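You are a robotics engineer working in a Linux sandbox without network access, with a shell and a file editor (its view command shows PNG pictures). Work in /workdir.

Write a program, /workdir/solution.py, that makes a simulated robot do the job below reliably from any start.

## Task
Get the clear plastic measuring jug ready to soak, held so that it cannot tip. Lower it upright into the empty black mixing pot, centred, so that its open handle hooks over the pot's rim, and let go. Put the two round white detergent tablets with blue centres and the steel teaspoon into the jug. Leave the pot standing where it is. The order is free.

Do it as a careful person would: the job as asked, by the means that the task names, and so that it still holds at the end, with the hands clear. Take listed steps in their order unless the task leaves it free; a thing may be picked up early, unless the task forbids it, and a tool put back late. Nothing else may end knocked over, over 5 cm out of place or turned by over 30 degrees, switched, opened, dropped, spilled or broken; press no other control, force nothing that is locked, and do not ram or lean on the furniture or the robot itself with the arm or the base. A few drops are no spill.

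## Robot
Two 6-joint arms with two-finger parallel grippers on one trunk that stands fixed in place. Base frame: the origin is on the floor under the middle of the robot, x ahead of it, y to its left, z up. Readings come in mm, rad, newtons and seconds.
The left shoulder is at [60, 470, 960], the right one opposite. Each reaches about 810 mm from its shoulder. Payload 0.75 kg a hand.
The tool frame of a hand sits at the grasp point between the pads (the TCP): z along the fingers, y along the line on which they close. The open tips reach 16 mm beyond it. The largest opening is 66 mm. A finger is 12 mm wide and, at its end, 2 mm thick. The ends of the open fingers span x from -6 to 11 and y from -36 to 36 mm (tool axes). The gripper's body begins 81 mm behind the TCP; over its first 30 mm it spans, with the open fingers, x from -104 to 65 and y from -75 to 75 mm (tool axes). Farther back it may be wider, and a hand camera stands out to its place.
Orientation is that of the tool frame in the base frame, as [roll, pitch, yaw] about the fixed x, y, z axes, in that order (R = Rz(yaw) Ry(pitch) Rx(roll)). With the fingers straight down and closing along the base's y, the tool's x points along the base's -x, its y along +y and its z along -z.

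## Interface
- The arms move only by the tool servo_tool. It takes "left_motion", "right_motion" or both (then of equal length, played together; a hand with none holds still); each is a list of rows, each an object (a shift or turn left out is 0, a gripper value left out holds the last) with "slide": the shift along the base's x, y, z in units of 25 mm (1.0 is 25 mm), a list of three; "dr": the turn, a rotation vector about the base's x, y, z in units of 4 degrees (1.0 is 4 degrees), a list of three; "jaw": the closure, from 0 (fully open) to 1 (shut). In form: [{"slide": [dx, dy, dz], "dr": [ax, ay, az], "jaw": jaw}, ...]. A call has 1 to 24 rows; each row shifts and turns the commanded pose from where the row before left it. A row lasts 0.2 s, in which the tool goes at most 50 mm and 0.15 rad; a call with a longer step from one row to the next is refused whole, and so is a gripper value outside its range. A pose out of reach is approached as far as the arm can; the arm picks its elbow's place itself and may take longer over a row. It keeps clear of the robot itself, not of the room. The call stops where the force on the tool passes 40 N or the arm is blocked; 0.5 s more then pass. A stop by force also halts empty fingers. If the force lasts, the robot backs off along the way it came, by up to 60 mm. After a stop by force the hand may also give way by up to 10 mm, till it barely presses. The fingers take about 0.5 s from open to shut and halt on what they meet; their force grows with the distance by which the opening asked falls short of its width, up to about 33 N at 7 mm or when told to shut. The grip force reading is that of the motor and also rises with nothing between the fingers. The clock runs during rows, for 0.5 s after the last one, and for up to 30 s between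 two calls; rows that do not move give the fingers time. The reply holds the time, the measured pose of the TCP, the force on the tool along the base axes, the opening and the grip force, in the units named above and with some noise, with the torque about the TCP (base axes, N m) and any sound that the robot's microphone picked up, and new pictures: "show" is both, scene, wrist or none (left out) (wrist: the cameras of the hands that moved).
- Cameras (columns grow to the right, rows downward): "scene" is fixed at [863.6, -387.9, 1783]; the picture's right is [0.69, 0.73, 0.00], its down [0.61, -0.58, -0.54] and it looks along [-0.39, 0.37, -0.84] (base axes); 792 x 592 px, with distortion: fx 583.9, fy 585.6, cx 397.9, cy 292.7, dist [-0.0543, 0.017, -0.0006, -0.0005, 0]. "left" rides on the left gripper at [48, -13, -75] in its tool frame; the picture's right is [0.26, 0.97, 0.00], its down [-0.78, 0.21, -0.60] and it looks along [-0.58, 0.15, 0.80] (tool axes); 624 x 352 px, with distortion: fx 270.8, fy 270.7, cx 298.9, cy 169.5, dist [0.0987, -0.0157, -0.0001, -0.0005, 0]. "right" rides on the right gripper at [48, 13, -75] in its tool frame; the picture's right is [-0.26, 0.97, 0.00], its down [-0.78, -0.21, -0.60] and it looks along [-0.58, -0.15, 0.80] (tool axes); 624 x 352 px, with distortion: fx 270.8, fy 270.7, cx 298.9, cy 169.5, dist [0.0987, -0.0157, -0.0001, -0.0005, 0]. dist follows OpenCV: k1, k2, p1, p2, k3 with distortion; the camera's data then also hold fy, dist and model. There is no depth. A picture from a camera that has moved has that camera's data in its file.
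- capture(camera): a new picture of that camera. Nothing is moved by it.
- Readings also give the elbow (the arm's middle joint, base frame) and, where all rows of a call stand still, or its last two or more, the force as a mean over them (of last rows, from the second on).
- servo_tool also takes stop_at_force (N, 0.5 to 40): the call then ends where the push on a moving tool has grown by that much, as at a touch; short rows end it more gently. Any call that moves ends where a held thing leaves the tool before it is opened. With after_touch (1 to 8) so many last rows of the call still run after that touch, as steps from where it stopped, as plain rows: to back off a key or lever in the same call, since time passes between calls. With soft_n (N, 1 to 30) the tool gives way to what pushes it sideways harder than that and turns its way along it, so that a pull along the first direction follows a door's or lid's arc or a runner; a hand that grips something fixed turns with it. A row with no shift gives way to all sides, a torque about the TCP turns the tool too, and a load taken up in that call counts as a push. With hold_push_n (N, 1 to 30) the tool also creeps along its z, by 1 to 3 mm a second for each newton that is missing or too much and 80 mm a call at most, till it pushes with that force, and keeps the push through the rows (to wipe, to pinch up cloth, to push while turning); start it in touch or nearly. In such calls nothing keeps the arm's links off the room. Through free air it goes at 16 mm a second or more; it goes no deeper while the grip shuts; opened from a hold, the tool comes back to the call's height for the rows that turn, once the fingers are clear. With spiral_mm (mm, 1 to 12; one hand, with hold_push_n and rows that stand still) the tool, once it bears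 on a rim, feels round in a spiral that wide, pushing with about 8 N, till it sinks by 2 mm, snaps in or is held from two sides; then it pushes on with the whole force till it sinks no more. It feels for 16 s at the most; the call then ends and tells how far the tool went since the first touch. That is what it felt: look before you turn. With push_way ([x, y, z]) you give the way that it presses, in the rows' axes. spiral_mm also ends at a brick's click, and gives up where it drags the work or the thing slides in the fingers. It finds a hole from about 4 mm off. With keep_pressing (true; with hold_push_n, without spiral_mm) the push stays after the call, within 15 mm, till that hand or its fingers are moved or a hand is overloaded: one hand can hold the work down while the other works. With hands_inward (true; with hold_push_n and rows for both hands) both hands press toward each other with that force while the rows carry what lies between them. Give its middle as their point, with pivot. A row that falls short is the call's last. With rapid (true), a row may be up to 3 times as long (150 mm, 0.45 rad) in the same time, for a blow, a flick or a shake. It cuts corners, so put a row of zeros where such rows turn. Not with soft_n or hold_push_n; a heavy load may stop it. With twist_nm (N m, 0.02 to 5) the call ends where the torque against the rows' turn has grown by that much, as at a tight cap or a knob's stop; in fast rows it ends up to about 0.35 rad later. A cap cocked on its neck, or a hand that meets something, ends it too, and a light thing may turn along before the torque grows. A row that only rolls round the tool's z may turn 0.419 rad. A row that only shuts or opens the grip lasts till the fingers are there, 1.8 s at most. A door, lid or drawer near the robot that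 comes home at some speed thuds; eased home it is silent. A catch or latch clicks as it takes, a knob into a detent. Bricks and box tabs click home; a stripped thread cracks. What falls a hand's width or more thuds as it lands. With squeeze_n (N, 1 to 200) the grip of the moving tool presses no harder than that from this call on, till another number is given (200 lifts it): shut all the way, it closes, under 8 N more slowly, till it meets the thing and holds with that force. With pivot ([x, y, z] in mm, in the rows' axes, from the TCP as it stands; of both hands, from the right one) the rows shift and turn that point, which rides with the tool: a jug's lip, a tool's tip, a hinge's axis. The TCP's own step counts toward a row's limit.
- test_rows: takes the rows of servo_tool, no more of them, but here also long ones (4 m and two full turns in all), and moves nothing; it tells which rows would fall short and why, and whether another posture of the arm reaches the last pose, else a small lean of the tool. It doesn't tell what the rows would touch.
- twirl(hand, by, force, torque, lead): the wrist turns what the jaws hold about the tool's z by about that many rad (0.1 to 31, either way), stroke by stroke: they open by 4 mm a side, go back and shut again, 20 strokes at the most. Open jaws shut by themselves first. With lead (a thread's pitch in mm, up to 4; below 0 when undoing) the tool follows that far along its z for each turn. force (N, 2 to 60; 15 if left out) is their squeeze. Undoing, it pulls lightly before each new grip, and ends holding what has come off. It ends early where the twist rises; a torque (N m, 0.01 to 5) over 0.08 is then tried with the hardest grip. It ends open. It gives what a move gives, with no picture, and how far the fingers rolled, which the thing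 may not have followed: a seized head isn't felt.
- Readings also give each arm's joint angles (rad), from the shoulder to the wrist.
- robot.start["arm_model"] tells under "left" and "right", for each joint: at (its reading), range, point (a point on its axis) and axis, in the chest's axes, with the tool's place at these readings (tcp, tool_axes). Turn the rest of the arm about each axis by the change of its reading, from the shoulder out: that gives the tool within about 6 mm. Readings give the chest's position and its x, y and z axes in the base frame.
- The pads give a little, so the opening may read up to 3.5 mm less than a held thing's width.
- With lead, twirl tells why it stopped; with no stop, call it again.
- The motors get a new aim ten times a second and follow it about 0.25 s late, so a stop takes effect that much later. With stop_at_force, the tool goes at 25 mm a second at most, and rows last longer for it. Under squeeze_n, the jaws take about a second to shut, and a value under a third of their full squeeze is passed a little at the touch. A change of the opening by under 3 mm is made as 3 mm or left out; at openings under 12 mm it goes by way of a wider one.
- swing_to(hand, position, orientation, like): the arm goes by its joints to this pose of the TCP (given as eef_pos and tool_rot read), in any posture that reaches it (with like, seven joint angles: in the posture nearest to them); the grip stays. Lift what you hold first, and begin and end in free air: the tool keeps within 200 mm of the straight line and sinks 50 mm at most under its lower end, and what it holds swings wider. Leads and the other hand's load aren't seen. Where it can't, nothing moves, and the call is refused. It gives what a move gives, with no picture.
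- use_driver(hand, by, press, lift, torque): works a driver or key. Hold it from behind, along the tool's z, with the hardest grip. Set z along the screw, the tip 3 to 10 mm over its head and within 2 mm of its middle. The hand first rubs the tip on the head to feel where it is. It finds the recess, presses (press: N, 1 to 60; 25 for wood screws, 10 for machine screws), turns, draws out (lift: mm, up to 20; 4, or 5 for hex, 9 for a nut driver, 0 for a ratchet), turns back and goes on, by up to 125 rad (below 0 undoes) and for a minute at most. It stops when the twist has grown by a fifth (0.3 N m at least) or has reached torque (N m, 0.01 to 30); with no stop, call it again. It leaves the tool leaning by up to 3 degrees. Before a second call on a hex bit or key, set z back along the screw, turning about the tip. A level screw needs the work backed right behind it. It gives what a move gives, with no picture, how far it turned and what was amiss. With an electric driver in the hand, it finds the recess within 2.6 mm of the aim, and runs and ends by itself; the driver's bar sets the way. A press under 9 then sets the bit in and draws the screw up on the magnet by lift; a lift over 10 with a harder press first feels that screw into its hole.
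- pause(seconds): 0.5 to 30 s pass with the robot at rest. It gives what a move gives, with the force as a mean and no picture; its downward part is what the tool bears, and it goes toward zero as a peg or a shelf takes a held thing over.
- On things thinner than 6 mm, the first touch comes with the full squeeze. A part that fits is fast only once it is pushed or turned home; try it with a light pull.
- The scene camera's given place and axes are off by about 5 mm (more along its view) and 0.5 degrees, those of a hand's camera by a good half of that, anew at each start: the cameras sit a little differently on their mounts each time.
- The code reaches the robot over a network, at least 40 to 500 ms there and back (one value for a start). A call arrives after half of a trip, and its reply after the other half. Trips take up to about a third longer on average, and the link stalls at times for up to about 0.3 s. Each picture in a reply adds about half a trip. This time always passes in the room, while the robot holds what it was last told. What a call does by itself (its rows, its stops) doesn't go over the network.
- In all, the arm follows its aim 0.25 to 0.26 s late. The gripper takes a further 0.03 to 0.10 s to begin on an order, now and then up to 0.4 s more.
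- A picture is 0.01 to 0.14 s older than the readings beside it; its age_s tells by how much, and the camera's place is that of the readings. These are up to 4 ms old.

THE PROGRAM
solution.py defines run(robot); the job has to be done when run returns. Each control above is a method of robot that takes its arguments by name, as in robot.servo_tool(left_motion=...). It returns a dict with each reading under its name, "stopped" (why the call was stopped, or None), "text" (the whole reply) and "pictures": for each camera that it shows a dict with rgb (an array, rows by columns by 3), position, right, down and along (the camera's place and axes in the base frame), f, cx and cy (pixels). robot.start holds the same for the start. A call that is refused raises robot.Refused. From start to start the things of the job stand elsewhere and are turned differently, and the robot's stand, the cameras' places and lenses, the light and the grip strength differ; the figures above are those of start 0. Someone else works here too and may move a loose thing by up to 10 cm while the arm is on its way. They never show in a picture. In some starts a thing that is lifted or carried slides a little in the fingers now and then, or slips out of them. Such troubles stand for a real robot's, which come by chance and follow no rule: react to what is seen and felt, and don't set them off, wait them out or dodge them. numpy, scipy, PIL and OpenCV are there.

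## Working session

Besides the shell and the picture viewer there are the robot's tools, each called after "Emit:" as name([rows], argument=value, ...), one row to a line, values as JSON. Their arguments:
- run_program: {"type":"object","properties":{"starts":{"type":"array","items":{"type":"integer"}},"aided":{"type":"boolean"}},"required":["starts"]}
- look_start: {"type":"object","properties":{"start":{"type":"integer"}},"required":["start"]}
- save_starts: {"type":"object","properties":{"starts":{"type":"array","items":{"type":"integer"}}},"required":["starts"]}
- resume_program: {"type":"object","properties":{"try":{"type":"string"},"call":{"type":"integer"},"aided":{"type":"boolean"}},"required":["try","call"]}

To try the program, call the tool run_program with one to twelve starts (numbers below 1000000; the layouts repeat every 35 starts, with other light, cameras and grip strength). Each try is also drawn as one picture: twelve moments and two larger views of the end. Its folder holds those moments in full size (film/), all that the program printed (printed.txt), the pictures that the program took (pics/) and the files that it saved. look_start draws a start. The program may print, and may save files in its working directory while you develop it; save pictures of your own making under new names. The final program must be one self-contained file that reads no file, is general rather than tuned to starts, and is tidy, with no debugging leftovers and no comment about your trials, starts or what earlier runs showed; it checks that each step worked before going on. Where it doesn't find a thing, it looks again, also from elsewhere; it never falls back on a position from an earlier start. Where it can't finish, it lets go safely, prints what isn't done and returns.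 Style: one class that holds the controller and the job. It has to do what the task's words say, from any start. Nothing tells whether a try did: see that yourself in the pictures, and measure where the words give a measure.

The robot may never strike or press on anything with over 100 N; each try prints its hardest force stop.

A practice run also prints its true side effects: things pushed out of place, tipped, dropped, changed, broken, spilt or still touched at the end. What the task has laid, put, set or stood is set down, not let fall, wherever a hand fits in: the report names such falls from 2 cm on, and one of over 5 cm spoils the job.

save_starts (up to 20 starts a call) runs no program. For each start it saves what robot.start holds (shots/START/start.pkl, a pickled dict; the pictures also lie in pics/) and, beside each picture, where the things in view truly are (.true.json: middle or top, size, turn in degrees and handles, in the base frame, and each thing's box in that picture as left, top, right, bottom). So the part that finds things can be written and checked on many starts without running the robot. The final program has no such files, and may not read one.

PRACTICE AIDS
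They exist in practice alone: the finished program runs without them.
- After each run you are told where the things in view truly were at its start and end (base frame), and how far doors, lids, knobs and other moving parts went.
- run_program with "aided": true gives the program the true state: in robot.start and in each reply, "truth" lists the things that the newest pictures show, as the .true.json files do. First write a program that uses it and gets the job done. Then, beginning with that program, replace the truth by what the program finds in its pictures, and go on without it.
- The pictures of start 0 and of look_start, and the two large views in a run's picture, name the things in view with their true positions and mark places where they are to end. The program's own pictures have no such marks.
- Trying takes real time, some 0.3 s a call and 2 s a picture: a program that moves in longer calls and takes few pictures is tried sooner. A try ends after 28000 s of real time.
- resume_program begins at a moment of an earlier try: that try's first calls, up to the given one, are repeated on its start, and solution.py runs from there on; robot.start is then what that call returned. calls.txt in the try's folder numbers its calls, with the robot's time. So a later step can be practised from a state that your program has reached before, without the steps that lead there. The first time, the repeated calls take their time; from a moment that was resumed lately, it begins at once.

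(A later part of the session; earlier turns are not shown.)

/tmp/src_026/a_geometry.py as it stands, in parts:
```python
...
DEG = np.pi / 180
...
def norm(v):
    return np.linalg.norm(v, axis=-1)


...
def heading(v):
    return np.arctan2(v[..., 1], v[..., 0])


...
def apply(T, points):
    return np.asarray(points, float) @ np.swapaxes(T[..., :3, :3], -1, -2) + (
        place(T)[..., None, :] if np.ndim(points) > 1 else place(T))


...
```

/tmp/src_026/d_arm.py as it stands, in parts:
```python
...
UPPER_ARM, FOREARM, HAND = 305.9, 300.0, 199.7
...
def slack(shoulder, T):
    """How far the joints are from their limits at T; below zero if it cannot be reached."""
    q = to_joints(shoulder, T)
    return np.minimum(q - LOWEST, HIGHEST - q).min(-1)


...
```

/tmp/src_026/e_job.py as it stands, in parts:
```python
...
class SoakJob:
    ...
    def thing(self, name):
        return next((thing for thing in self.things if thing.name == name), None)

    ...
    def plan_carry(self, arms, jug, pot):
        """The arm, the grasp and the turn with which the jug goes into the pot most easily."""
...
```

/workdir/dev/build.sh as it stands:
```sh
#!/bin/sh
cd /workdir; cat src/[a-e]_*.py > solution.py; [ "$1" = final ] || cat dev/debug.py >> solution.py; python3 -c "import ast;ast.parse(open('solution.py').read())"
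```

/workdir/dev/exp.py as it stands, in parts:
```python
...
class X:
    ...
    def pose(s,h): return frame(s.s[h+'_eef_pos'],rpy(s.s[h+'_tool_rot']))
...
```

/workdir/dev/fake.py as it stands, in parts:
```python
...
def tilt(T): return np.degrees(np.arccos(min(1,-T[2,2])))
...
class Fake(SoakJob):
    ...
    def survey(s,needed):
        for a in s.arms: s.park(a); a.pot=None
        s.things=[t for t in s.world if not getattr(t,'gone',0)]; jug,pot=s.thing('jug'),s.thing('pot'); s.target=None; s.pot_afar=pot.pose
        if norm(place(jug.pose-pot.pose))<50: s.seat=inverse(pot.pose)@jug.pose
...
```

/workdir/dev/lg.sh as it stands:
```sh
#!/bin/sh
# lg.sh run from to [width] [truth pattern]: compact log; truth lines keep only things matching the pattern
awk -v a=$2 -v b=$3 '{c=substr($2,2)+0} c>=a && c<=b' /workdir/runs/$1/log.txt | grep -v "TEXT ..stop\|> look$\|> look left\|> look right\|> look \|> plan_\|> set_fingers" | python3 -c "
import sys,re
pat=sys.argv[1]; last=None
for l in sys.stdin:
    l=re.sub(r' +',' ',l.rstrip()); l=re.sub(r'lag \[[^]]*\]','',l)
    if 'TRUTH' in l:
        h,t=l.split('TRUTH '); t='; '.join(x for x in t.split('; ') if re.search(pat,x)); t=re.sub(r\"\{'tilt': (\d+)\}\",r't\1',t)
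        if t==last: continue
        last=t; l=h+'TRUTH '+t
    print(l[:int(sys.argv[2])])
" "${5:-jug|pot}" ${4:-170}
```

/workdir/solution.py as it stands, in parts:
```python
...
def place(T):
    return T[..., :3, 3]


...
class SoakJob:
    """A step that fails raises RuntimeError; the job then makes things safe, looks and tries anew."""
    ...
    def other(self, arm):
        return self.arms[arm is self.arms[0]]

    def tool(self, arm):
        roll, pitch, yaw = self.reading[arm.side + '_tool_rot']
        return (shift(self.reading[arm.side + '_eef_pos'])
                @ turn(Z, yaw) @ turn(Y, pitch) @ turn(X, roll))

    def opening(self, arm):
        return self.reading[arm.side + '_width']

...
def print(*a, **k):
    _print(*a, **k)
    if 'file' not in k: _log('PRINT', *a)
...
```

```bash
cd /workdir && sh dev/lg.sh 026_start104 0 24 190; echo; sh dev/lg.sh 026_start110 0 45 190
```

```text
 0.0 c0 track o52 d000 q=0.81 [262.9 123.6 1185.6 | 179.5 -0.4 180.0] moved [ 0.5 -0.5 -6.5] [-0. -0. 0.]
 0.0 c0 track o52 d000 q=0.81 [303.0 -471.8 1159.4 | 180.0 -0.3 -179.8] moved [ 2.7 -1.9 0.6] [-0.1 -0. 0.1]
 0.0 c0 > survey {}
 0.0 c0 > travel left [299.9 470.0 1159.8 | 180.0 0.0 180.0]
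 4.2 c1 at [-1.4 4.3 10.3] [-1. -1. -0.]  F [11.3 -0.3 11.5] w 66.0
 4.2 c2 pot [336.2 48.6 858.9 | 0.0 0.0 0.0]
 4.2 c2 jug [525.9 230.0 859.3 | 0.0 0.0 -102.1]
 4.2 c2 tablet [653.8 -87.4 860.4 | 0.0 0.0 -0.0]
 4.2 c2 tablet [494.2 -155.6 860.0 | 0.0 0.0 -0.0]
 4.2 c2 spoon [651.0 -272.6 859.2 | 0.0 0.0 100.1]
 4.2 c2 seat False
 4.2 c2 > seat_jug
 4.2 c2 > size_up left jug [-21.1 -54.2 143.0 | -175.3 -35.9 -20.8]
 4.2 c2 > go_and_look left 300 [477.4 262.0 1002.3 | -175.3 -35.9 -122.8]
 7.4 c3 width 66.0 grip 0.0
 7.4 c3 > travel left [495.0 245.9 1111.8 | -157.2 -33.8 -127.0]
 10.6 c4 at [ 0.7 1.3 -4.4] [1.1 0.3 0.8]  F [-17.9 5.5 -9.1] w 66.0
 10.6 c5 track jug d005 q=0.77 [502.7 227.3 858.2 | -2.3 0.2 -95.8] moved [-23.2 -2.7 -1.1] [0.6 2.2 6.3]
 10.6 c5 > close_in left jug [-26.6 -51.7 143.0 | -175.3 -35.9 -26.8] 75 30
 10.6 c5 > travel left [480.3 297.6 1063.4 | -178.0 -36.7 -121.0]
 13.1 c6 at [-0.9 0. -0.7] [ 0.5 0.2 -0.1]  F [-21.7 1.6 -8.3] w 66.0
 13.1 c7 track jug d007 q=0.78 [509.7 235.3 856.0 | -2.7 2.0 -95.9] moved [ 7. 8.1 -2.1] [ 1.7 0.2 -0. ]
 13.1 c7 > glide left [475.6 276.7 1026.6 | -179.3 -35.3 -120.3] 12 2.5
 15.5 c8 at [ 1. 0.8 -0.2] [ 0.2 -0.2 -0. ]  F [3.8 0.6 6.7] w 66.0
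 15.5 c9 track jug d009 q=0.80 [509.9 233.2 856.4 | -2.3 1.7 -96.0] moved [ 0.2 -2.2 0.4] [-0.2 -0.3 -0.1]
 17.3 c10 width 40.1 grip 0.0
 17.3 c10 > glide left [466.6 260.1 1002.2 | -178.8 -35.3 -120.7] 6 2
 21.2 c13 at [ 0. 0.8 -1.3] [ 0.2 0. -0. ]  F [ 1.2 -0.2 -7.2] w 40.1
 21.2 c13 > grip left jug [-27.4 -51.7 141.7 | -175.5 -35.7 -26.7]
 22.4 c14 width 4.1 grip 33.0
 22.4 c15 STOPPED stopped in row 8 (left hand): the held thing left the tool; the commanded pose is now the measured one
 22.4 c15 TEXT ['heard: thud']
 24.7 c15 PRINT Trouble: stopped in row 8 (left hand): the held thing left the tool; the commanded pose is now the measured one
 24.7 c15 > make_safe
 24.7 c15 > let_go left
 24.7 c16 TEXT ['heard: thud']
 25.9 c16 width 14.9 grip 0.1
 25.9 c16 > rise left 70
 28.1 c17 > travel left [299.9 470.0 1159.8 | 180.0 0.0 180.0]
 31.3 c18 at [-2.6 0.3 6.7] [-1.5 -1.1 0. ]  F [10.7 -1.5 11.1] w 14.9
 31.3 c18 > survey {}
 31.3 c19 track o106 d019 q=0.37 [341.5 38.8 881.6 | 0.4 -0.7 -45.9] moved [ 2.6 -6.8 -4.5] [-0.2 -0.8 2.1]
 31.3 c19 track o106 d019 q=0.30 [345.8 58.3 891.0 | 6.2 1.9 -57.9] moved [ 7.5 13.2 2. ] [ 4.9 -4.3 2. ]
 31.3 c19 track o106 d019 q=0.34 [329.9 36.8 910.7 | -3.4 2.9 -45.0] moved [-9. -8.8 -3.4] [-0.2 4.4 3.1]
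 31.3 c19 track o106 d019 q=0.29 [324.7 31.9 937.8 | -9.8 2.5 -43.9] moved [-14.2 -13.8 -6.3] [-5.1 8.8 4.3]
 31.3 c19 > go_and_look left 400 [299.9 470.0 1159.8 | 180.0 0.0 180.0]
 35.5 c20 width 66.0 grip 0.0
 35.5 c20 > travel left [422.9 258.5 1104.6 | -166.1 7.9 147.6]
 38.1 c21 at [ 0.3 -1.3 -3.4] [-0.3 0.9 0.1]  F [-14.4 7.1 -8.4] w 66.0
 38.1 c22 track pot d022 q=0.51 [339.8 38.2 858.5 | 0.9 0.4 0.0] moved [ 3.5 -10.4 -0.6] [0.9 0.4 0. ]
 38.1 c22 track o106 d022 q=0.37 [334.4 51.7 884.0 | -0.2 0.2 60.9] moved [-3.8 -0.3 -2. ] [-0.2 -0.1 0.9]
 38.1 c22 track o106 d022 q=0.41 [325.2 45.2 889.9 | 2.9 4.9 61.9] moved [-13. -6.9 0.9] [-2.8 4.9 1.7]
 38.1 c22 track o106 d022 q=0.36 [326.1 40.4 913.1 | 2.3 8.2 56.4] moved [-12.4 -11.4 -0.9] [-5.5 6.5 2.2]
 38.1 c22 track o106 d022 q=0.17 [336.2 51.7 945.9 | 1.6 0.9 64.6] moved [-1.6 -0.5 1.8] [-0.2 1.9 -1.5]
 38.1 c22 > travel left [299.9 470.0 1159.8 | 180.0 0.0 180.0]
 42.7 c23 at [-1.4 1.5 1.4] [-0. -0.7 -0.4]  F [10.6 -1.4 6.4] w 66.0
 42.7 c23 > go_and_look right 400 [299.9 -470.0 1159.8 | 180.0 0.0 180.0]
 43.8 c24 width 66.0 grip 0.0
 43.8 c24 > travel right [426.1 -262.1 1112.0 | 166.1 7.9 -147.6]

 0.0 c0 track o52 d000 q=0.84 [301.9 469.9 1186.0 | -179.8 -0.3 180.0] moved [ 1.1 -0.1 -2.2] [-0.1 0. 0.1]
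 0.0 c0 track o52 d000 q=0.81 [303.0 -186.0 1195.3 | -179.7 -0.4 -179.8] moved [2.1 1.6 2.4] [-0.1 -0. 0.2]
 0.0 c0 > survey {}
 0.0 c0 > travel right [299.9 -470.1 1160.0 | 180.0 0.0 180.0]
 3.8 c1 at [-2.3 -2.5 8. ] [ 0.7 -0.8 0.2]  F [11.2 1.9 9.6] w 66.1
 3.8 c2 pot [418.0 -82.4 858.9 | 0.0 0.0 -0.0]
 3.8 c2 jug [517.7 100.6 858.5 | 0.0 0.0 49.6]
 3.8 c2 tablet [644.1 -131.9 859.7 | 0.0 0.0 0.0]
 3.8 c2 tablet [515.9 -203.7 859.7 | 0.0 0.0 -0.0]
 3.8 c2 spoon [728.7 -211.8 860.1 | 0.0 0.0 -91.4]
 3.8 c2 seat False
 3.8 c2 > seat_jug
 3.8 c2 > size_up left jug [-40.6 39.4 138.1 | -173.0 -56.8 -143.8]
 3.8 c2 > go_and_look left 300 [461.3 95.2 996.6 | -173.0 -56.8 -94.2]
 7.8 c3 width 66.1 grip 0.0
 7.8 c3 > travel left [481.4 177.8 1105.5 | -151.0 -40.1 -107.1]
 12.1 c4 at [-1.5 0.3 -3.2] [1.3 0.9 0.1]  F [-4.7 3.8 0. ] w 66.1
 12.1 c5 track jug d005 q=0.70 [520.0 78.9 854.4 | -0.8 -3.0 48.2] moved [ 2.3 -21.7 -4.1] [ 1.8 -2.6 -1.4]
 12.1 c5 > close_in left jug [36.3 43.5 138.1 | 173.0 -56.8 -30.2] 75 30
 12.1 c5 > travel left [441.6 118.9 1031.1 | 174.7 -59.8 16.6]
 24.0 c7 at [ 0.9 -0.4 1.3] [-0.6 0.5 0.3]  F [ 1.3 -2.4 5.5] w 66.1
 24.0 c8 track jug d008 q=0.62 [515.8 67.3 867.2 | -0.5 -3.2 48.8] moved [ -4.2 -11.6 12.8] [0.4 0.1 0.6]
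 24.0 c8 > glide left [475.3 113.0 1021.7 | 175.4 -59.9 16.7] 12 2.5
 27.1 c9 at [-0.5 0.7 -0.4] [-0.5 0.1 -0.1]  F [-9.3 13. -2.4] w 66.1
 27.1 c10 track jug d010 q=0.62 [515.7 68.2 865.8 | -0.6 -3.3 48.6] moved [-0.1 0.9 -1.4] [-0. -0.1 -0.3]
 29.8 c11 width 39.9 grip 0.1
 29.8 c11 > glide left [500.7 119.1 1005.2 | 175.3 -59.9 16.5] 6 2
 32.1 c12 at [-0.1 -0.1 0.4] [ 0.3 -0.1 0.1]  F [-10.5 12.1 -0.5] w 39.9
 32.1 c12 > grip left jug [36.1 43.5 138.4 | 173.4 -57.0 -30.4]
 33.8 c13 width 8.4 grip 32.5
 40.9 c15 > post_watcher right pot
 42.4 c16 width 66.1 grip 0.0
 42.4 c16 > travel right [442.1 -293.6 1165.5 | -171.8 13.8 -59.0]
 47.3 c17 at [ 0.3 -1.5 -1.4] [-0.3 2.1 -0.1]  F [-15.9 -5.8 -11.6] w 66.1
 47.3 c17 > lower_jug left
 47.3 c17 > jug_from_pot [3.8 12.0 143.8 | 0.5 -3.2 7.9] 15
 47.3 c18 track pot d018 q=0.61 [417.7 -83.9 858.3 | -0.0 -0.0 -0.0] moved [-0.3 -1.5 -0.6] [-0. -0. 0.]
 47.3 c19 track pot d019 q=0.70 [413.2 -122.6 855.7 | -0.8 0.5 -0.0] moved [ -4.8 -40.2 -3.2] [-0.8 0.5 -0. ]
 47.3 c19 track o138 d018 q=0.60 [4.2 6.6 144.4 | -2.9 -3.2 8.0] moved [ 0.4 -5.4 0.6] [-3.4 -0.4 -0.2]
 47.3 c19 track o138 d018 q=0.60 [4.7 7.5 144.7 | -2.6 -3.3 8.1] moved [ 0.9 -4.5 0.9] [-3.1 -0.5 -0. ]
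 47.3 c19 => jug in pot [4.2 6.6 144.4 | -2.9 -3.2 8.0]
 47.3 c19 > glide left [443.7 -74.2 1168.1 | 178.6 -55.2 -26.7] 7 2
 47.3 c19 PRINT Trouble: a pose is out of reach
 47.3 c19 > make_safe
 47.3 c19 > rise right 70
 53.3 c20 > travel right [299.9 -470.1 1160.0 | 180.0 0.0 180.0]
 58.3 c21 at [-0.8 0.6 3.2] [ 0.7 -2. -0.2]  F [11.2 1.4 10.4] w 66.1
 58.3 c21 > put_back left
 65.6 c23 > glide left [501.1 116.9 1020.9 | 175.4 -60.4 16.1] 8 4
 67.3 c24 at [ 0.3 -1.7 -2.6] [ 0.2 0.3 -0.2]  F [ 10.9 -13.6 -2.1] w 5.7
 67.3 c24 > feel_down left [501.1 116.9 1006.9 | 175.4 -60.4 16.1] 10 -2 4
 74.3 c30 at [-0.4 0. 6.1] [-0.3 -0.3 -0.1]  F [-2.3 3.2 1.3] w 5.7
 74.3 c30 > let_go left
 75.7 c31 width 20.9 grip 0.5
 75.7 c31 > rise left 70
 78.4 c32 > travel left [300.1 469.9 1160.0 | 180.0 0.0 180.0]
 85.8 c34 at [-3. -0.1 12.3] [-0.7 -2.4 -0.7]  F [10.6 -0.5 9. ] w 20.9
 85.8 c34 > survey {}
 85.8 c35 track o106 d035 q=0.41 [408.8 -68.5 875.8 | 0.6 -0.3 72.3] moved [-10.5 10.4 -10. ] [0.4 0.5 0.3]
 85.8 c35 track o106 d035 q=0.37 [418.4 -81.9 881.9 | -2.7 4.4 79.7] moved [-0.5 -3.1 -6.9] [-4.8 -1.8 1.8]
 85.8 c35 track o106 d035 q=0.32 [399.6 -72.7 925.5 | 6.9 -1.8 78.7] moved [-19.3 6. 11.7] [3.1 6.4 0.8]
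 85.8 c35 track o106 d035 q=0.31 [402.4 -71.1 937.2 | 8.1 -0.7 79.2] moved [-16.4 7.7 -6.6] [2.3 7.8 1.2]
 85.8 c35 pot [418.0 -82.7 858.8 | 0.0 0.0 -0.0]
 85.8 c35 jug [543.2 105.7 858.3 | 0.0 0.0 59.7]
 85.8 c35 tablet [644.0 -131.9 859.7 | 0.0 0.0 0.0]
 85.8 c35 tablet [515.9 -203.6 859.6 | 0.0 0.0 -0.0]
 85.8 c35 spoon [728.7 -211.7 860.1 | 0.0 0.0 -91.5]
 85.8 c35 seat False
 85.8 c35 > seat_jug
 85.8 c35 > size_up left jug [-26.4 50.1 138.1 | -173.0 -56.8 -161.8]
 85.8 c35 > go_and_look left 300 [486.7 108.1 996.4 | -173.0 -56.8 -102.2]
 91.0 c36 width 66.1 grip 0.0
 91.0 c36 > travel left [517.7 196.2 1105.3 | -151.0 -40.1 -120.3]
 95.0 c37 at [ 0.9 1.8 -3. ] [1. 0.5 0. ]  F [-16.5 5.9 -6. ] w 66.1
 95.0 c38 track jug d038 q=0.69 [543.4 84.3 853.4 | -0.8 -2.2 58.2] moved [ 0.2 -21.4 -5. ] [ 1.5 -1.9 -1.5]
 95.0 c38 > close_in left jug [47.9 30.1 138.1 | 173.0 -56.8 -48.2] 75 30
 95.0 c38 > travel left [474.3 134.5 1031.3 | 175.1 -58.9 8.3]
 107.2 c40 at [ 0.3 -2.4 2. ] [-0.6 0.7 0.3]  F [ 1. -1.3 5.5] w 66.1
 107.2 c41 track jug d041 q=0.64 [541.3 74.9 867.0 | -1.1 -3.7 57.7] moved [-2.1 -9.4 13.7] [ 1.2 -1. -0.5]
 107.2 c41 > glide left [508.5 124.0 1022.3 | 177.2 -60.0 6.0] 12 2.5
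 110.5 c42 at [ 0.1 0.3 -2.1] [0.2 0.1 0. ]  F [-10.8 11.8 -0.5] w 66.1
 110.5 c43 track jug d043 q=0.58 [540.8 75.6 865.3 | -1.1 -3.6 57.3] moved [-0.5 0.7 -1.7] [-0.1 0. -0.4]
 113.1 c44 width 39.9 grip 0.1
 113.1 c44 > glide left [534.3 126.2 1005.5 | 177.0 -60.0 5.7] 6 2
 115.4 c45 at [ 1.2 0.5 -0.2] [-0.1 0.3 0.1]  F [-9.3 9.1 -0.1] w 39.9
 115.4 c45 > grip left jug [48.9 29.4 137.8 | 173.0 -56.5 -48.0]
```

```bash
cd /workdir && ls runs/026_start104 | grep -v "pkl\|^d[0-9]" ; ls runs/026_start104/film; sed -n 14,20p runs/026_start104/calls.txt | cut -c1-1500; for s in 109 111 100 102; do echo == $s; grep -B4 -A5 "STOPPED" runs/026_start$s/log.txt | cut -c1-150 | grep -v "track\|TEXT ..stop\|PRINT\|make_safe" | head -24; done; cat dev/slips.py
```

```text
calls.txt
film
film.png
log.txt
pics
printed.txt
solution.py
00_0s.png
01_31s.png
02_92s.png
03_127s.png
04_178s.png
05_280s.png
06_370s.png
07_531s.png
08_602s.png
09_673s.png
10_810s.png
11_905s.png
14 22.4 s servo_tool
15 24.7 s servo_tool
16 25.9 s servo_tool
17 28.1 s servo_tool
18 31.3 s servo_tool
19 31.4 s capture
20 35.5 s servo_tool
== 109
  20.7 c12      at [-0.3  0.2 -0.5] [ 0.1  0.1 -0.1] lag [ 1.6 -4.4  1.  -1.4 -0.1 -0.3] F [-20.4  10.1  -6.8] w 40.0
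  20.7 c12    > grip left jug [37.2 45.1 142.5 | -175.4 -35.8 141.2]
  20.7 c12      > set_fingers left 0 200
  21.9 c13        width 3.1 grip 33.1
  21.9 c14    STOPPED stopped in row 7 (left hand): the held thing left the tool; the commanded pose is now the measured one
  24.2 c14    > let_go left
  24.2 c14      > set_fingers left 15.0
  25.2 c15        width 15.0 grip 0.1
== 111
  19.2 c10      at [-1.  -1.5 -0.4] [-0.   0.1 -0.2] lag [ 0.8  0.3  0.8 -0.9 -0.2  0. ] F [ 6.2 -1.4  5.6] w 40.0
  19.2 c10    > grip left jug [19.5 55.0 142.7 | -175.4 -36.0 159.0]
  19.2 c10      > set_fingers left 0 200
  20.8 c11        width 3.0 grip 33.1
  20.8 c12    STOPPED stopped in row 8 (left hand): the held thing left the tool; the commanded pose is now the measured one
  23.4 c12    > let_go left
  23.4 c12      > set_fingers left 15.0
  24.9 c13        width 15.2 grip 0.1
== 100
 117.3 c71      at [-0.6 -1.  -1.2] [ 0.1  0.1 -0.1] lag [ 1.5  0.8  2.4 -0.  -0.  -0.1] F [3.6 2.  5.4] w 66.0
 117.3 c71    > grip right tablet [1.8 1.1 22.3 | -180.0 6.0 -150.0]
 117.3 c71      > set_fingers right 0 18
 119.7 c72        width 38.8 grip 17.0
 119.7 c73    STOPPED stopped in row 6 (right hand): the held thing left the tool; the commanded pose is now the measured one
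 122.5 c73    > let_go right
 122.5 c73      > set_fingers right 21.4
 123.9 c74        width 21.0 grip 0.1
--
 202.8 c111     at [-1.1 -0.3 -1.2] [-0.2  0.2  0. ] lag [ 1.8  1.8  6.7  0.5 -0.2 -0.2] F [-22.1 -15.    1.5] w 65.6
 202.8 c111   > grip right tablet [-4.6 -1.7 20.1 | -180.0 42.0 -160.0]
 202.8 c111     > set_fingers right 0 18
 205.1 c112       width 38.2 grip 15.3
 205.1 c113   STOPPED stopped in row 6 (right hand): the held thing left the tool; the commanded pose is now the measured one
 208.3 c113   > let_go right
 208.3 c113     > set_fingers right 15.0
 209.4 c114       width 15.0 grip 0.2
== 102
 162.8 c86      at [ 0.9 -1.1  0.2] [-0.4  0.1 -0.4] lag [ 3.1  3.5  5.  -0.3 -1.2  0. ] F [-3.4 -2.5 -6.7] w 65.8
 162.8 c86    > grip right tablet [0.7 0.6 22.3 | -180.0 12.0 -140.0]
 162.8 c86      > set_fingers right 0 18
 165.0 c87        width 38.6 grip 16.3
 165.0 c88    STOPPED stopped in row 6 (right hand): the held thing left the tool; the commanded pose is now the measured one
 167.6 c88    > let_go right
 167.6 c88      > set_fingers right 24.4
 168.9 c89        width 23.9 grip 0.1
--
 209.2 c106   > look_at_load right
 209.2 c106     > look right
 209.2 c107   > travel right [426.3 -79.7 1094.1 | -171.3 22.5 -97.0]
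 209.2 c108     STOPPED stopped in row 5 (right hand): the held thing left the tool; the commanded pose is now the measured one
 213.6 c108   > let_go right
 213.6 c108     > set_fingers right 15.0
 215.0 c109       width 15.0 grip 0.1
--
 255.1 c127   > look_at_load right
 255.1 c127     > look right
 255.1 c128   > travel right [426.3 -78.9 1094.8 | -171.3 22.5 -97.0]
 255.1 c129     STOPPED stopped in row 7 (right hand): the held thing left the tool; the commanded pose is now the measured one
 255.1 c129     TEXT ['heard: thud']
 259.6 c129   > put_back right
 259.6 c129     > rise right 20.0
exec(open('/workdir/dev/common.py').read())
n=0
for f in sorted(glob.glob('/workdir/runs/0*_start*/log.txt')):
    L=open(f).read().split('\n')
    if f.split('/')[-2][:3]<'019' or f.split('/')[-2][:3]=='022': continue
    n+=1
    for i,l in enumerate(L):
        if 'STOPPED' in l and 'left the tool' in l:
            g=next(x for x in L[i::-1] if '> grip' in x); name=g.split()[5]
            tg=float(g.split()[0]); t1=float(L[i+1].split()[0]); prev=next(x for x in L[i::-1] if re.search('> (travel|glide|rise|grip|feel|post)',x))
            before=next(x for x in L[i::-1] if 'TRUTH' in x and name in x); after=next((x for x in L[i:] if 'TRUTH' in x),'')
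            it=lambda s:[(m[0],m[1]) for m in re.findall(name+r" (\[[^]]*\]) yaw \S+ \{'tilt': (\d+)",s)]
            print(f.split('/')[-2],name,f'{t1-tg:.0f}s after grip',l.split('row ')[1][:2],prev.split()[3],'|',it(before),'->',it(after))
print(n,'runs')
```

View /workdir/runs/026_start104/film.png

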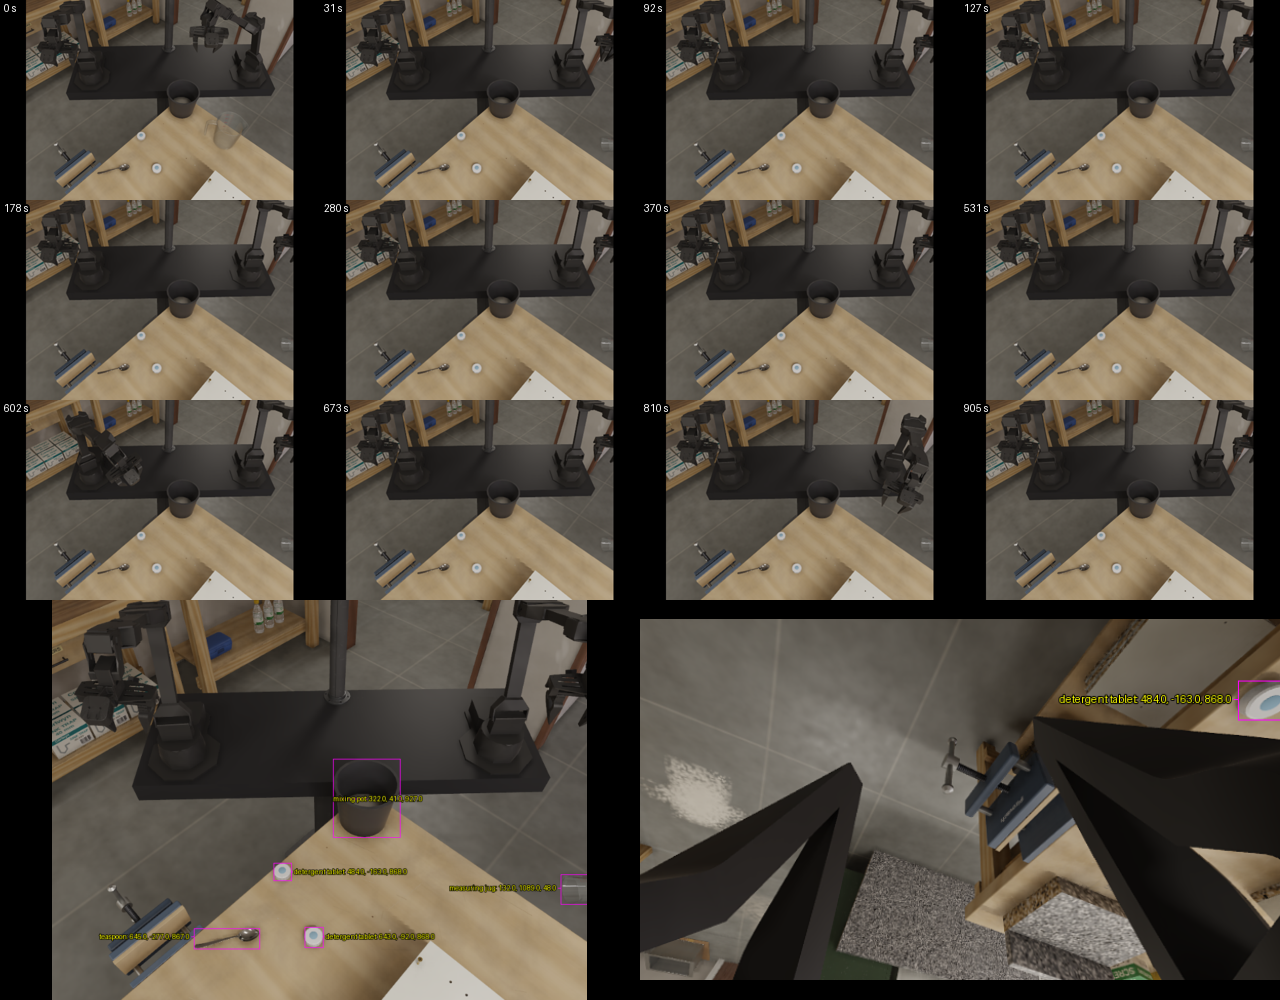

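```bash
cd /workdir
cat > dev/short.py <<'EOF'

# ======== DEV ONLY: ends after the jug has been carried over the pot, or has fallen
class _End(Exception): pass
_post0, _safe0 = SoakJob.post_watcher, SoakJob.make_safe
def _post(self, watcher, *a):
    print('carried', f'w{self.opening(self.other(watcher))}'); raise _End
def _safe(self):
    held = any(a.held for a in self.arms)
    if held:
        arm = next(a for a in self.arms if a.held)
        print('hand rose', (place(self.tool(arm) - arm.taken_at)).round())
        self.robot.pause(seconds=3); raise _End
    _safe0(self)
SoakJob.post_watcher, SoakJob.make_safe = _post, _safe
_run1 = run
def run(robot):
    try: _run1(robot)
    except _End: pass
EOF
sh dev/build.sh; cat dev/short.py >> solution.py; sh dev/lg.sh 026_start110 45 500 150 | grep "grip\|PRINT\|=> jug\|^ *[0-9.]* c[0-9]* jug" | cut -c1-110 | head -40
```

```text
 115.4 c45 > grip left jug [48.9 29.4 137.8 | 173.0 -56.5 -48.0]
 116.8 c46 width 7.2 grip 32.9
 125.5 c49 width 66.1 grip 0.1
 130.4 c52 => jug in pot [3.7 3.6 144.3 | -3.7 -2.8 19.3]
 130.4 c52 PRINT Trouble: a pose is out of reach
 159.9 c65 width 20.9 grip 0.0
 169.9 c69 jug [556.7 105.0 858.2 | 0.0 0.0 61.1]
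 175.3 c70 width 65.7 grip 0.0
 191.0 c75 PRINT Trouble: the jug is not where it was
 201.9 c79 jug [597.0 175.3 858.6 | 0.0 0.0 62.5]
 207.0 c80 width 65.7 grip 0.0
 229.0 c88 width 39.5 grip 0.0
 231.4 c89 > grip left jug [40.0 39.7 138.1 | 173.3 -56.8 -36.3]
 232.9 c90 width 7.6 grip 32.9
 242.3 c93 width 66.1 grip 0.1
 247.3 c96 => jug in pot [-1.1 7.2 143.7 | -4.2 -1.6 9.3]
 247.3 c96 PRINT Trouble: a pose is out of reach
 276.8 c108 width 20.9 grip 0.1
 286.4 c112 jug [610.6 171.8 858.4 | 0.0 0.0 60.9]
 291.8 c113 width 65.7 grip 0.1
 314.0 c121 width 39.5 grip 0.1
 316.6 c122 > grip left jug [31.0 46.1 139.4 | 172.6 -57.0 -23.9]
 318.3 c123 width 8.7 grip 32.9
 327.7 c126 width 66.1 grip 0.0
 332.6 c129 => jug in pot [23.5 1.7 139.8 | -5.6 -7.5 14.8]
 332.6 c129 PRINT Trouble: a pose is out of reach
 361.4 c140 width 17.5 grip 0.1
 370.8 c144 jug [633.5 181.1 858.0 | 0.0 0.0 68.1]
 376.0 c145 width 66.1 grip 0.0
 398.5 c153 width 39.9 grip 0.0
 400.8 c154 > grip left jug [43.7 34.5 137.8 | 173.3 -57.1 -42.4]
 402.3 c155 width 9.1 grip 33.5
 412.3 c158 width 66.1 grip 0.0
 417.4 c161 => jug in pot [14.0 2.9 143.5 | -6.4 -4.1 20.6]
 417.4 c161 PRINT Trouble: a pose is out of reach
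 450.8 c176 width 19.4 grip 0.0
 460.6 c180 jug [656.6 186.2 858.6 | 0.0 0.0 73.9]
 466.0 c181 width 66.1 grip 0.1
 488.4 c189 width 39.9 grip 0.1
 490.8 c190 > grip left jug [41.6 39.2 137.7 | 173.1 -56.8 -36.2]
```

Emit:
run_program(starts=[104,109,111,112,113,114,115,116,117,118,119,120], aided=true)

```text
start 104: the program ran to its end; ended at 30 s after 16 calls; force stops 0; side effects: water jug is still touched; picture: runs/027_start104/film.png
truly, at the start (base frame, mm): measuring jug middle [510.0, 210.0, 932.0], turned -101.0 degrees; mixing pot middle [322.0, 41.0, 927.0], turned 126.0 degrees; detergent tablet middle [643.0, -92.0, 868.0], turned 45.0 degrees; detergent tablet middle [484.0, -163.0, 868.0], turned 90.0 degrees; teaspoon middle [645.0, -277.0, 867.0], turned 100.0 degrees
truly, at the end (base frame, mm): measuring jug middle [315.0, 19.0, 1083.0], turned -113.0 degrees; mixing pot middle [322.0, 41.0, 927.0], turned 126.0 degrees; detergent tablet middle [643.0, -92.0, 868.0], turned 45.0 degrees; detergent tablet middle [484.0, -163.0, 868.0], turned 90.0 degrees; teaspoon middle [645.0, -277.0, 867.0], turned 100.0 degrees
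truly, parts that move: front right carcass screw slides from -1 (shut) to 23 (open) mm: 0 at the start, 0 to 0 on the way, 0 at the end
carried w2.4

start 109: the program ran to its end; ended at 29 s after 16 calls; force stops 0; side effects: water jug is still touched; picture: runs/027_start109/film.png
truly, at the start (base frame, mm): measuring jug middle [584.0, 136.0, 932.0], turned 130.0 degrees; mixing pot middle [404.0, 38.0, 927.0], turned 75.0 degrees; detergent tablet middle [643.0, -92.0, 868.0], turned 45.0 degrees; detergent tablet middle [569.0, -74.0, 868.0], turned -48.0 degrees; teaspoon middle [570.0, -195.0, 867.0], turned 125.0 degrees
truly, at the end (base frame, mm): measuring jug middle [401.0, 39.0, 1080.0], turned 128.0 degrees; mixing pot middle [404.0, 38.0, 927.0], turned 75.0 degrees; detergent tablet middle [643.0, -92.0, 868.0], turned 45.0 degrees; detergent tablet middle [569.0, -74.0, 868.0], turned -48.0 degrees; teaspoon middle [570.0, -195.0, 867.0], turned 125.0 degrees; front right carcass screw middle [756.0, 91.0, 1023.0], slid to 0.0 (shut -1.0, open 23.0)
truly, parts that move: front right carcass screw slides from -1 (shut) to 23 (open) mm: 0 at the start, 0 to 0 on the way, 0 at the end; back right carcass screw slides from -1 (shut) to 23 (open) mm: 0 at the start, 0 to 0 on the way, 0 at the end
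carried w2.2

start 111: the program ran to its end; ended at 28 s after 13 calls; force stops 0; side effects: water jug is still touched; picture: runs/027_start111/film.png
truly, at the start (base frame, mm): measuring jug middle [526.0, 196.0, 932.0], turned 85.0 degrees; mixing pot middle [369.0, 61.0, 927.0], turned -125.0 degrees; detergent tablet middle [643.0, -92.0, 868.0], turned 45.0 degrees; detergent tablet middle [546.0, -137.0, 868.0], turned -58.0 degrees; teaspoon middle [674.0, -267.0, 867.0], turned -43.0 degrees
truly, at the end (base frame, mm): measuring jug middle [364.0, 65.0, 1082.0], turned 80.0 degrees; mixing pot middle [369.0, 61.0, 927.0], turned -125.0 degrees; detergent tablet middle [643.0, -92.0, 868.0], turned 45.0 degrees; detergent tablet middle [546.0, -137.0, 868.0], turned -58.0 degrees; teaspoon middle [674.0, -267.0, 867.0], turned -43.0 degrees
truly, parts that move: front right carcass screw slides from -1 (shut) to 23 (open) mm: 0 at the start, 0 to 0 on the way, 0 at the end
carried w2.6

start 112: the program ran to its end; ended at 28 s after 14 calls; force stops 0; side effects: water jug is still touched; picture: runs/027_start112/film.png
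truly, at the start (base frame, mm): measuring jug middle [501.0, 196.0, 932.0], turned 71.0 degrees; mixing pot middle [417.0, -42.0, 927.0], turned -127.0 degrees; detergent tablet middle [643.0, -92.0, 868.0], turned 45.0 degrees; detergent tablet middle [531.0, -153.0, 868.0], turned 127.0 degrees; teaspoon middle [713.0, -238.0, 867.0], turned -148.0 degrees
truly, at the end (base frame, mm): measuring jug middle [421.0, -35.0, 1081.0], turned 66.0 degrees; mixing pot middle [417.0, -42.0, 927.0], turned -127.0 degrees; detergent tablet middle [643.0, -92.0, 868.0], turned 45.0 degrees; detergent tablet middle [531.0, -153.0, 868.0], turned 127.0 degrees; teaspoon middle [713.0, -238.0, 867.0], turned -148.0 degrees; front right carcass screw middle [756.0, 91.0, 1023.0], slid to 0.0 (shut -1.0, open 23.0)
truly, parts that move: front right carcass screw slides from -1 (shut) to 23 (open) mm: 0 at the start, 0 to 0 on the way, 0 at the end
carried w4.2

start 113: the program ran to its end; ended at 30 s after 15 calls; force stops 0; side effects: water jug is still touched; picture: runs/027_start113/film.png
truly, at the start (base frame, mm): measuring jug middle [508.0, 189.0, 932.0], turned 94.0 degrees; mixing pot middle [408.0, -42.0, 927.0], turned -127.0 degrees; detergent tablet middle [643.0, -92.0, 868.0], turned 45.0 degrees; detergent tablet middle [547.0, -233.0, 868.0], turned 0.0 degrees; teaspoon middle [719.0, -204.0, 867.0], turned 117.0 degrees
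truly, at the end (base frame, mm): measuring jug middle [405.0, -24.0, 1082.0], turned 75.0 degrees; mixing pot middle [408.0, -42.0, 927.0], turned -127.0 degrees; detergent tablet middle [643.0, -92.0, 868.0], turned 45.0 degrees; teaspoon middle [719.0, -204.0, 867.0], turned 117.0 degrees; front right carcass screw middle [756.0, 91.0, 1023.0], slid to 0.0 (shut -1.0, open 23.0)
truly, parts that move: front right carcass screw slides from -1 (shut) to 23 (open) mm: 0 at the start, 0 to 0 on the way, 0 at the end
carried w5.9

start 114: the program ran to its end; ended at 28 s after 14 calls; force stops 0; side effects: water jug is still touched; picture: runs/027_start114/film.png
truly, at the start (base frame, mm): measuring jug middle [570.0, 145.0, 932.0], turned 179.0 degrees; mixing pot middle [393.0, -16.0, 927.0], turned -21.0 degrees; detergent tablet middle [643.0, -92.0, 868.0], turned 45.0 degrees; detergent tablet middle [540.0, -75.0, 868.0], turned -157.0 degrees; teaspoon middle [578.0, -216.0, 867.0], turned -125.0 degrees
truly, at the end (base frame, mm): measuring jug middle [385.0, -11.0, 1092.0], turned 158.0 degrees; mixing pot middle [393.0, -16.0, 927.0], turned -21.0 degrees; detergent tablet middle [643.0, -92.0, 868.0], turned 45.0 degrees; detergent tablet middle [540.0, -75.0, 868.0], turned -157.0 degrees; teaspoon middle [578.0, -216.0, 867.0], turned -125.0 degrees
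truly, parts that move: front right carcass screw slides from -1 (shut) to 23 (open) mm: 0 at the start, 0 to 0 on the way, 0 at the end; back right carcass screw slides from -1 (shut) to 23 (open) mm: 0 at the start, 0 to 0 on the way, 0 at the end
carried w3.2

start 115: the program ran to its end; ended at 30 s after 14 calls; force stops 0; side effects: water jug is still touched; picture: runs/027_start115/film.png
truly, at the start (base frame, mm): measuring jug middle [535.0, 218.0, 932.0], turned 90.0 degrees; mixing pot middle [478.0, -17.0, 927.0], turned 52.0 degrees; detergent tablet middle [643.0, -92.0, 868.0], turned 45.0 degrees; detergent tablet middle [551.0, -238.0, 868.0], turned 114.0 degrees; teaspoon middle [697.0, -220.0, 867.0], turned 162.0 degrees
truly, at the end (base frame, mm): measuring jug middle [477.0, -10.0, 1087.0], turned 89.0 degrees; mixing pot middle [478.0, -17.0, 927.0], turned 52.0 degrees; detergent tablet middle [643.0, -92.0, 868.0], turned 45.0 degrees; detergent tablet middle [551.0, -238.0, 868.0], turned 114.0 degrees; teaspoon middle [697.0, -220.0, 867.0], turned 162.0 degrees; front right carcass screw middle [756.0, 91.0, 1023.0], slid to 0.0 (shut -1.0, open 23.0)
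truly, parts that move: front right carcass screw slides from -1 (shut) to 23 (open) mm: 0 at the start, 0 to 0 on the way, 0 at the end
carried w6.7

start 116: the program ran to its end; ended at 34 s after 16 calls; force stops 0; side effects: water jug is still touched; picture: runs/027_start116/film.png
truly, at the start (base frame, mm): measuring jug middle [491.0, 92.0, 932.0], turned -156.0 degrees; mixing pot middle [424.0, -128.0, 927.0], turned 132.0 degrees; detergent tablet middle [643.0, -163.0, 868.0], turned 45.0 degrees; detergent tablet middle [489.0, -235.0, 868.0], turned 118.0 degrees; teaspoon middle [698.0, -238.0, 867.0], turned 71.0 degrees
truly, at the end (base frame, mm): measuring jug middle [416.0, -128.0, 1090.0], turned -170.0 degrees; mixing pot middle [424.0, -128.0, 927.0], turned 132.0 degrees; detergent tablet middle [643.0, -163.0, 868.0], turned 45.0 degrees; detergent tablet middle [489.0, -235.0, 868.0], turned 118.0 degrees; teaspoon middle [698.0, -238.0, 867.0], turned 71.0 degrees; front right carcass screw middle [756.0, 20.0, 1023.0], slid to 0.0 (shut -1.0, open 23.0)
truly, parts that move: front right carcass screw slides from -1 (shut) to 23 (open) mm: 0 at the start, 0 to 0 on the way, 0 at the end; back right carcass screw slides from -1 (shut) to 23 (open) mm: 0 at the start, 0 to 0 on the way, 0 at the end
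carried w6.1

start 117: the program ran to its end; ended at 33 s after 15 calls; force stops 0; side effects: water jug is still touched; picture: runs/027_start117/film.png
truly, at the start (base frame, mm): measuring jug middle [592.0, 264.0, 932.0], turned -35.0 degrees; mixing pot middle [380.0, 223.0, 927.0], turned -139.0 degrees; detergent tablet middle [643.0, 120.0, 868.0], turned 45.0 degrees; detergent tablet middle [444.0, 102.0, 868.0], turned -82.0 degrees; teaspoon middle [587.0, -1.0, 867.0], turned -176.0 degrees
truly, at the end (base frame, mm): measuring jug middle [400.0, 229.0, 1097.0], turned 17.0 degrees; mixing pot middle [380.0, 223.0, 927.0], turned -139.0 degrees; detergent tablet middle [643.0, 120.0, 868.0], turned 45.0 degrees; detergent tablet middle [444.0, 102.0, 868.0], turned -82.0 degrees; teaspoon middle [587.0, -1.0, 867.0], turned -176.0 degrees; front right carcass screw middle [756.0, 303.0, 1023.0], slid to 0.0 (shut -1.0, open 23.0)
truly, parts that move: front right carcass screw slides from -1 (shut) to 23 (open) mm: 0 at the start, 0 to 0 on the way, 0 at the end; back right carcass screw slides from -1 (shut) to 23 (open) mm: 0 at the start, 0 to 0 on the way, 0 at the end
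carried w2.9

start 118: the program ran to its end; ended at 27 s after 14 calls; force stops 0; side effects: water jug is still touched; picture: runs/027_start118/film.png
truly, at the start (base frame, mm): measuring jug middle [504.0, 127.0, 932.0], turned 17.0 degrees; mixing pot middle [373.0, -67.0, 927.0], turned -147.0 degrees; detergent tablet middle [643.0, -163.0, 868.0], turned 45.0 degrees; detergent tablet middle [488.0, -170.0, 868.0], turned 99.0 degrees; teaspoon middle [598.0, -274.0, 867.0], turned 84.0 degrees
truly, at the end (base frame, mm): measuring jug middle [381.0, -58.0, 1087.0], turned 36.0 degrees; mixing pot middle [373.0, -67.0, 927.0], turned -147.0 degrees; detergent tablet middle [643.0, -163.0, 868.0], turned 45.0 degrees; detergent tablet middle [488.0, -170.0, 868.0], turned 99.0 degrees; teaspoon middle [598.0, -274.0, 867.0], turned 84.0 degrees
truly, parts that move: front right carcass screw slides from -1 (shut) to 23 (open) mm: 0 at the start, 0 to 0 on the way, 0 at the end
carried w3.8

start 119: the program ran to its end; ended at 28 s after 14 calls; force stops 0; side effects: water jug is still touched; picture: runs/027_start119/film.png
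truly, at the start (base frame, mm): measuring jug middle [561.0, 80.0, 932.0], turned -141.0 degrees; mixing pot middle [350.0, 19.0, 927.0], turned 42.0 degrees; detergent tablet middle [643.0, -92.0, 868.0], turned 45.0 degrees; detergent tablet middle [460.0, -72.0, 868.0], turned 37.0 degrees; teaspoon middle [614.0, -272.0, 867.0], turned -76.0 degrees
truly, at the end (base frame, mm): measuring jug middle [343.0, 12.0, 1086.0], turned -142.0 degrees; mixing pot middle [350.0, 19.0, 927.0], turned 42.0 degrees; detergent tablet middle [643.0, -92.0, 868.0], turned 45.0 degrees; detergent tablet middle [460.0, -72.0, 868.0], turned 37.0 degrees; teaspoon middle [614.0, -272.0, 867.0], turned -76.0 degrees
truly, parts that move: front right carcass screw slides from -1 (shut) to 23 (open) mm: 0 at the start, 0 to 0 on the way, 0 at the end; back right carcass screw slides from -1 (shut) to 23 (open) mm: 0 at the start, 0 to 0 on the way, 0 at the end
carried w2.5

start 120: the program ran to its end; ended at 44 s after 22 calls; force stops 0; side effects: water jug is still touched; picture: runs/027_start120/film.png
truly, at the start (base frame, mm): measuring jug middle [597.0, 145.0, 932.0], turned 48.0 degrees; mixing pot middle [443.0, -11.0, 927.0], turned -39.0 degrees; detergent tablet middle [643.0, -92.0, 868.0], turned 45.0 degrees; detergent tablet middle [528.0, -135.0, 868.0], turned -157.0 degrees; teaspoon middle [574.0, -259.0, 867.0], turned 127.0 degrees
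truly, at the end (base frame, mm): measuring jug middle [454.0, -7.0, 1100.0], turned 50.0 degrees; mixing pot middle [443.0, -11.0, 927.0], turned -39.0 degrees; detergent tablet middle [643.0, -92.0, 868.0], turned 45.0 degrees; detergent tablet middle [528.0, -135.0, 868.0], turned -157.0 degrees; teaspoon middle [574.0, -259.0, 867.0], turned 127.0 degrees; front right carcass screw middle [756.0, 91.0, 1023.0], slid to 0.0 (shut -1.0, open 23.0)
truly, parts that move: front right carcass screw slides from -1 (shut) to 23 (open) mm: 0 at the start, 0 to 0 on the way, 0 at the end; back right carcass screw slides from -1 (shut) to 23 (open) mm: 0 at the start, 0 to 0 on the way, 0 at the end
Trouble: the jug is not where it was
carried w2.7
```

```bash
cd /workdir && cat > dev/fcarry.py <<'EOF'
"""per layout: jug carry plans of both arms (true poses, optional pot/jug offsets)"""
import sys
exec(open('/workdir/dev/fake.py').read().split("if __name__")[0])
for i in range(int(sys.argv[1]),int(sys.argv[2])):
    j=Fake(i); j.survey({}); jug,pot=j.thing('jug'),j.thing('pot'); out=f'{i:2d} jug {place(jug.pose)[:2].round()} y{heading(jug.pose[:3,0])/DEG:4.0f} pot {place(pot.pose)[:2].round()}'
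    best=j.plan_carry(j.arms,jug,pot)[0]
    for arm in j.arms:
        try: a,g,spin,over=j.plan_carry([arm],jug,pot)
        except RuntimeError: out+=f' | {arm.side[0]} -'; continue
        w=lambda T:norm(apply(T,-HAND*Z)-arm.shoulder)
        out+=f" | {arm.side[0].upper() if arm is best else arm.side[0]} t{tilt(g):.0f} s{spin/DEG:.0f} w{w(jug.pose@g):.0f},{w(over):.0f} sl{slack(arm.shoulder,over):.2f}"
    print(out,flush=True)
EOF
(python3 dev/fcarry.py 0 18 > /tmp/a.txt &  python3 dev/fcarry.py 18 35 > /tmp/b.txt; wait); cat /tmp/a.txt /tmp/b.txt
```

```text
 0 jug [558. 153.] y-129 pot [358.  16.] | L t36 s0 w538,553 sl0.61 | r -
 1 jug [535.  79.] y 136 pot [351. -61.] | L t48 s0 w510,558 sl0.52 | r t57 s10 w580,463 sl0.74
 2 jug [483. 184.] y  20 pot [341.  35.] | L t36 s20 w514,538 sl0.70 | r -
 3 jug [581.  98.] y 126 pot [371.   6.] | L t39 s0 w551,548 sl0.52 | r -
 4 jug [593. 125.] y 130 pot [404.  38.] | L t36 s0 w550,553 sl0.50 | r -
 5 jug [515.  74.] y  51 pot [ 416. -116.] | l t57 s0 w464,596 sl0.12 | R t54 s0 w573,465 sl0.64
 6 jug [525. 182.] y  85 pot [369.  61.] | L t36 s0 w528,549 sl0.53 | r -
 7 jug [496. 183.] y  71 pot [417. -42.] | L t51 s0 w419,565 sl0.50 | r -
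 8 jug [509. 175.] y  94 pot [408. -42.] | L t51 s0 w435,561 sl0.53 | r -
 9 jug [584. 145.] y 179 pot [393. -16.] | L t45 s-20 w495,554 sl0.59 | r -
10 jug [535. 203.] y  90 pot [478. -17.] | L t57 s-10 w413,563 sl0.52 | r -
11 jug [505.  98.] y-156 pot [ 424. -128.] | l - | R t54 s-20 w574,466 sl0.70
12 jug [581. 272.] y -35 pot [380. 223.] | L t24 s40 w503,514 sl0.32 | r -
13 jug [491. 123.] y  17 pot [373. -67.] | L t54 s20 w498,557 sl0.57 | r -
14 jug [572.  89.] y-141 pot [350.  19.] | L t36 s0 w550,540 sl0.40 | r t57 s-10 w601,513 sl0.74
15 jug [588. 135.] y  48 pot [443. -11.] | L t51 s0 w514,559 sl0.55 | r -
16 jug [564. 141.] y -60 pot [323.  62.] | L t36 s0 w542,509 sl0.77 | r -
17 jug [518. 224.] y-117 pot [387.   0.] | L t42 s0 w466,556 sl0.58 | r -
18 jug [528.  70.] y  21 pot [403. -85.] | L t57 s20 w539,572 sl0.43 | r -
19 jug [559. 148.] y -61 pot [426. -36.] | L t54 s-30 w457,567 sl0.48 | r -
20 jug [619. 151.] y-132 pot [394.  -6.] | L t42 s0 w549,556 sl0.43 | r -
21 jug [593. 134.] y  66 pot [382.  16.] | L t39 s0 w546,547 sl0.55 | r -
22 jug [531. 156.] y-157 pot [458. -64.] | L t57 s30 w506,580 sl0.35 | r -
23 jug [534. 154.] y -68 pot [440. -45.] | L t57 s0 w453,561 sl0.53 | r -
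24 jug [547. 156.] y -91 pot [409. -30.] | L t51 s-30 w450,562 sl0.53 | r -
25 jug [549. 181.] y -78 pot [370.  30.] | L t36 s-10 w506,551 sl0.62 | r -
26 jug [510. 102.] y -16 pot [388. -39.] | L t48 s-20 w458,559 sl0.55 | r -
27 jug [600.  57.] y-142 pot [377. -86.] | L t57 s-30 w536,561 sl0.53 | r t57 s-10 w597,451 sl0.57
28 jug [561. 155.] y -16 pot [422. -13.] | L t54 s10 w550,561 sl0.22 | r -
29 jug [506. 113.] y 125 pot [361.  16.] | L t36 s0 w507,553 sl0.61 | r -
30 jug [552. 197.] y  72 pot [416.  33.] | L t39 s0 w489,554 sl0.59 | r -
31 jug [455. 217.] y  78 pot [405.  -9.] | L t45 s0 w392,556 sl0.57 | r -
32 jug [472. 112.] y  46 pot [416. -98.] | l t57 s10 w429,583 sl0.31 | R t54 s-10 w574,478 sl0.71
33 jug [519. 240.] y -38 pot [451.   1.] | L t54 s-60 w493,566 sl0.19 | r -
34 jug [513. 224.] y-101 pot [322.  41.] | L t36 s0 w520,542 sl0.53 | r -
```

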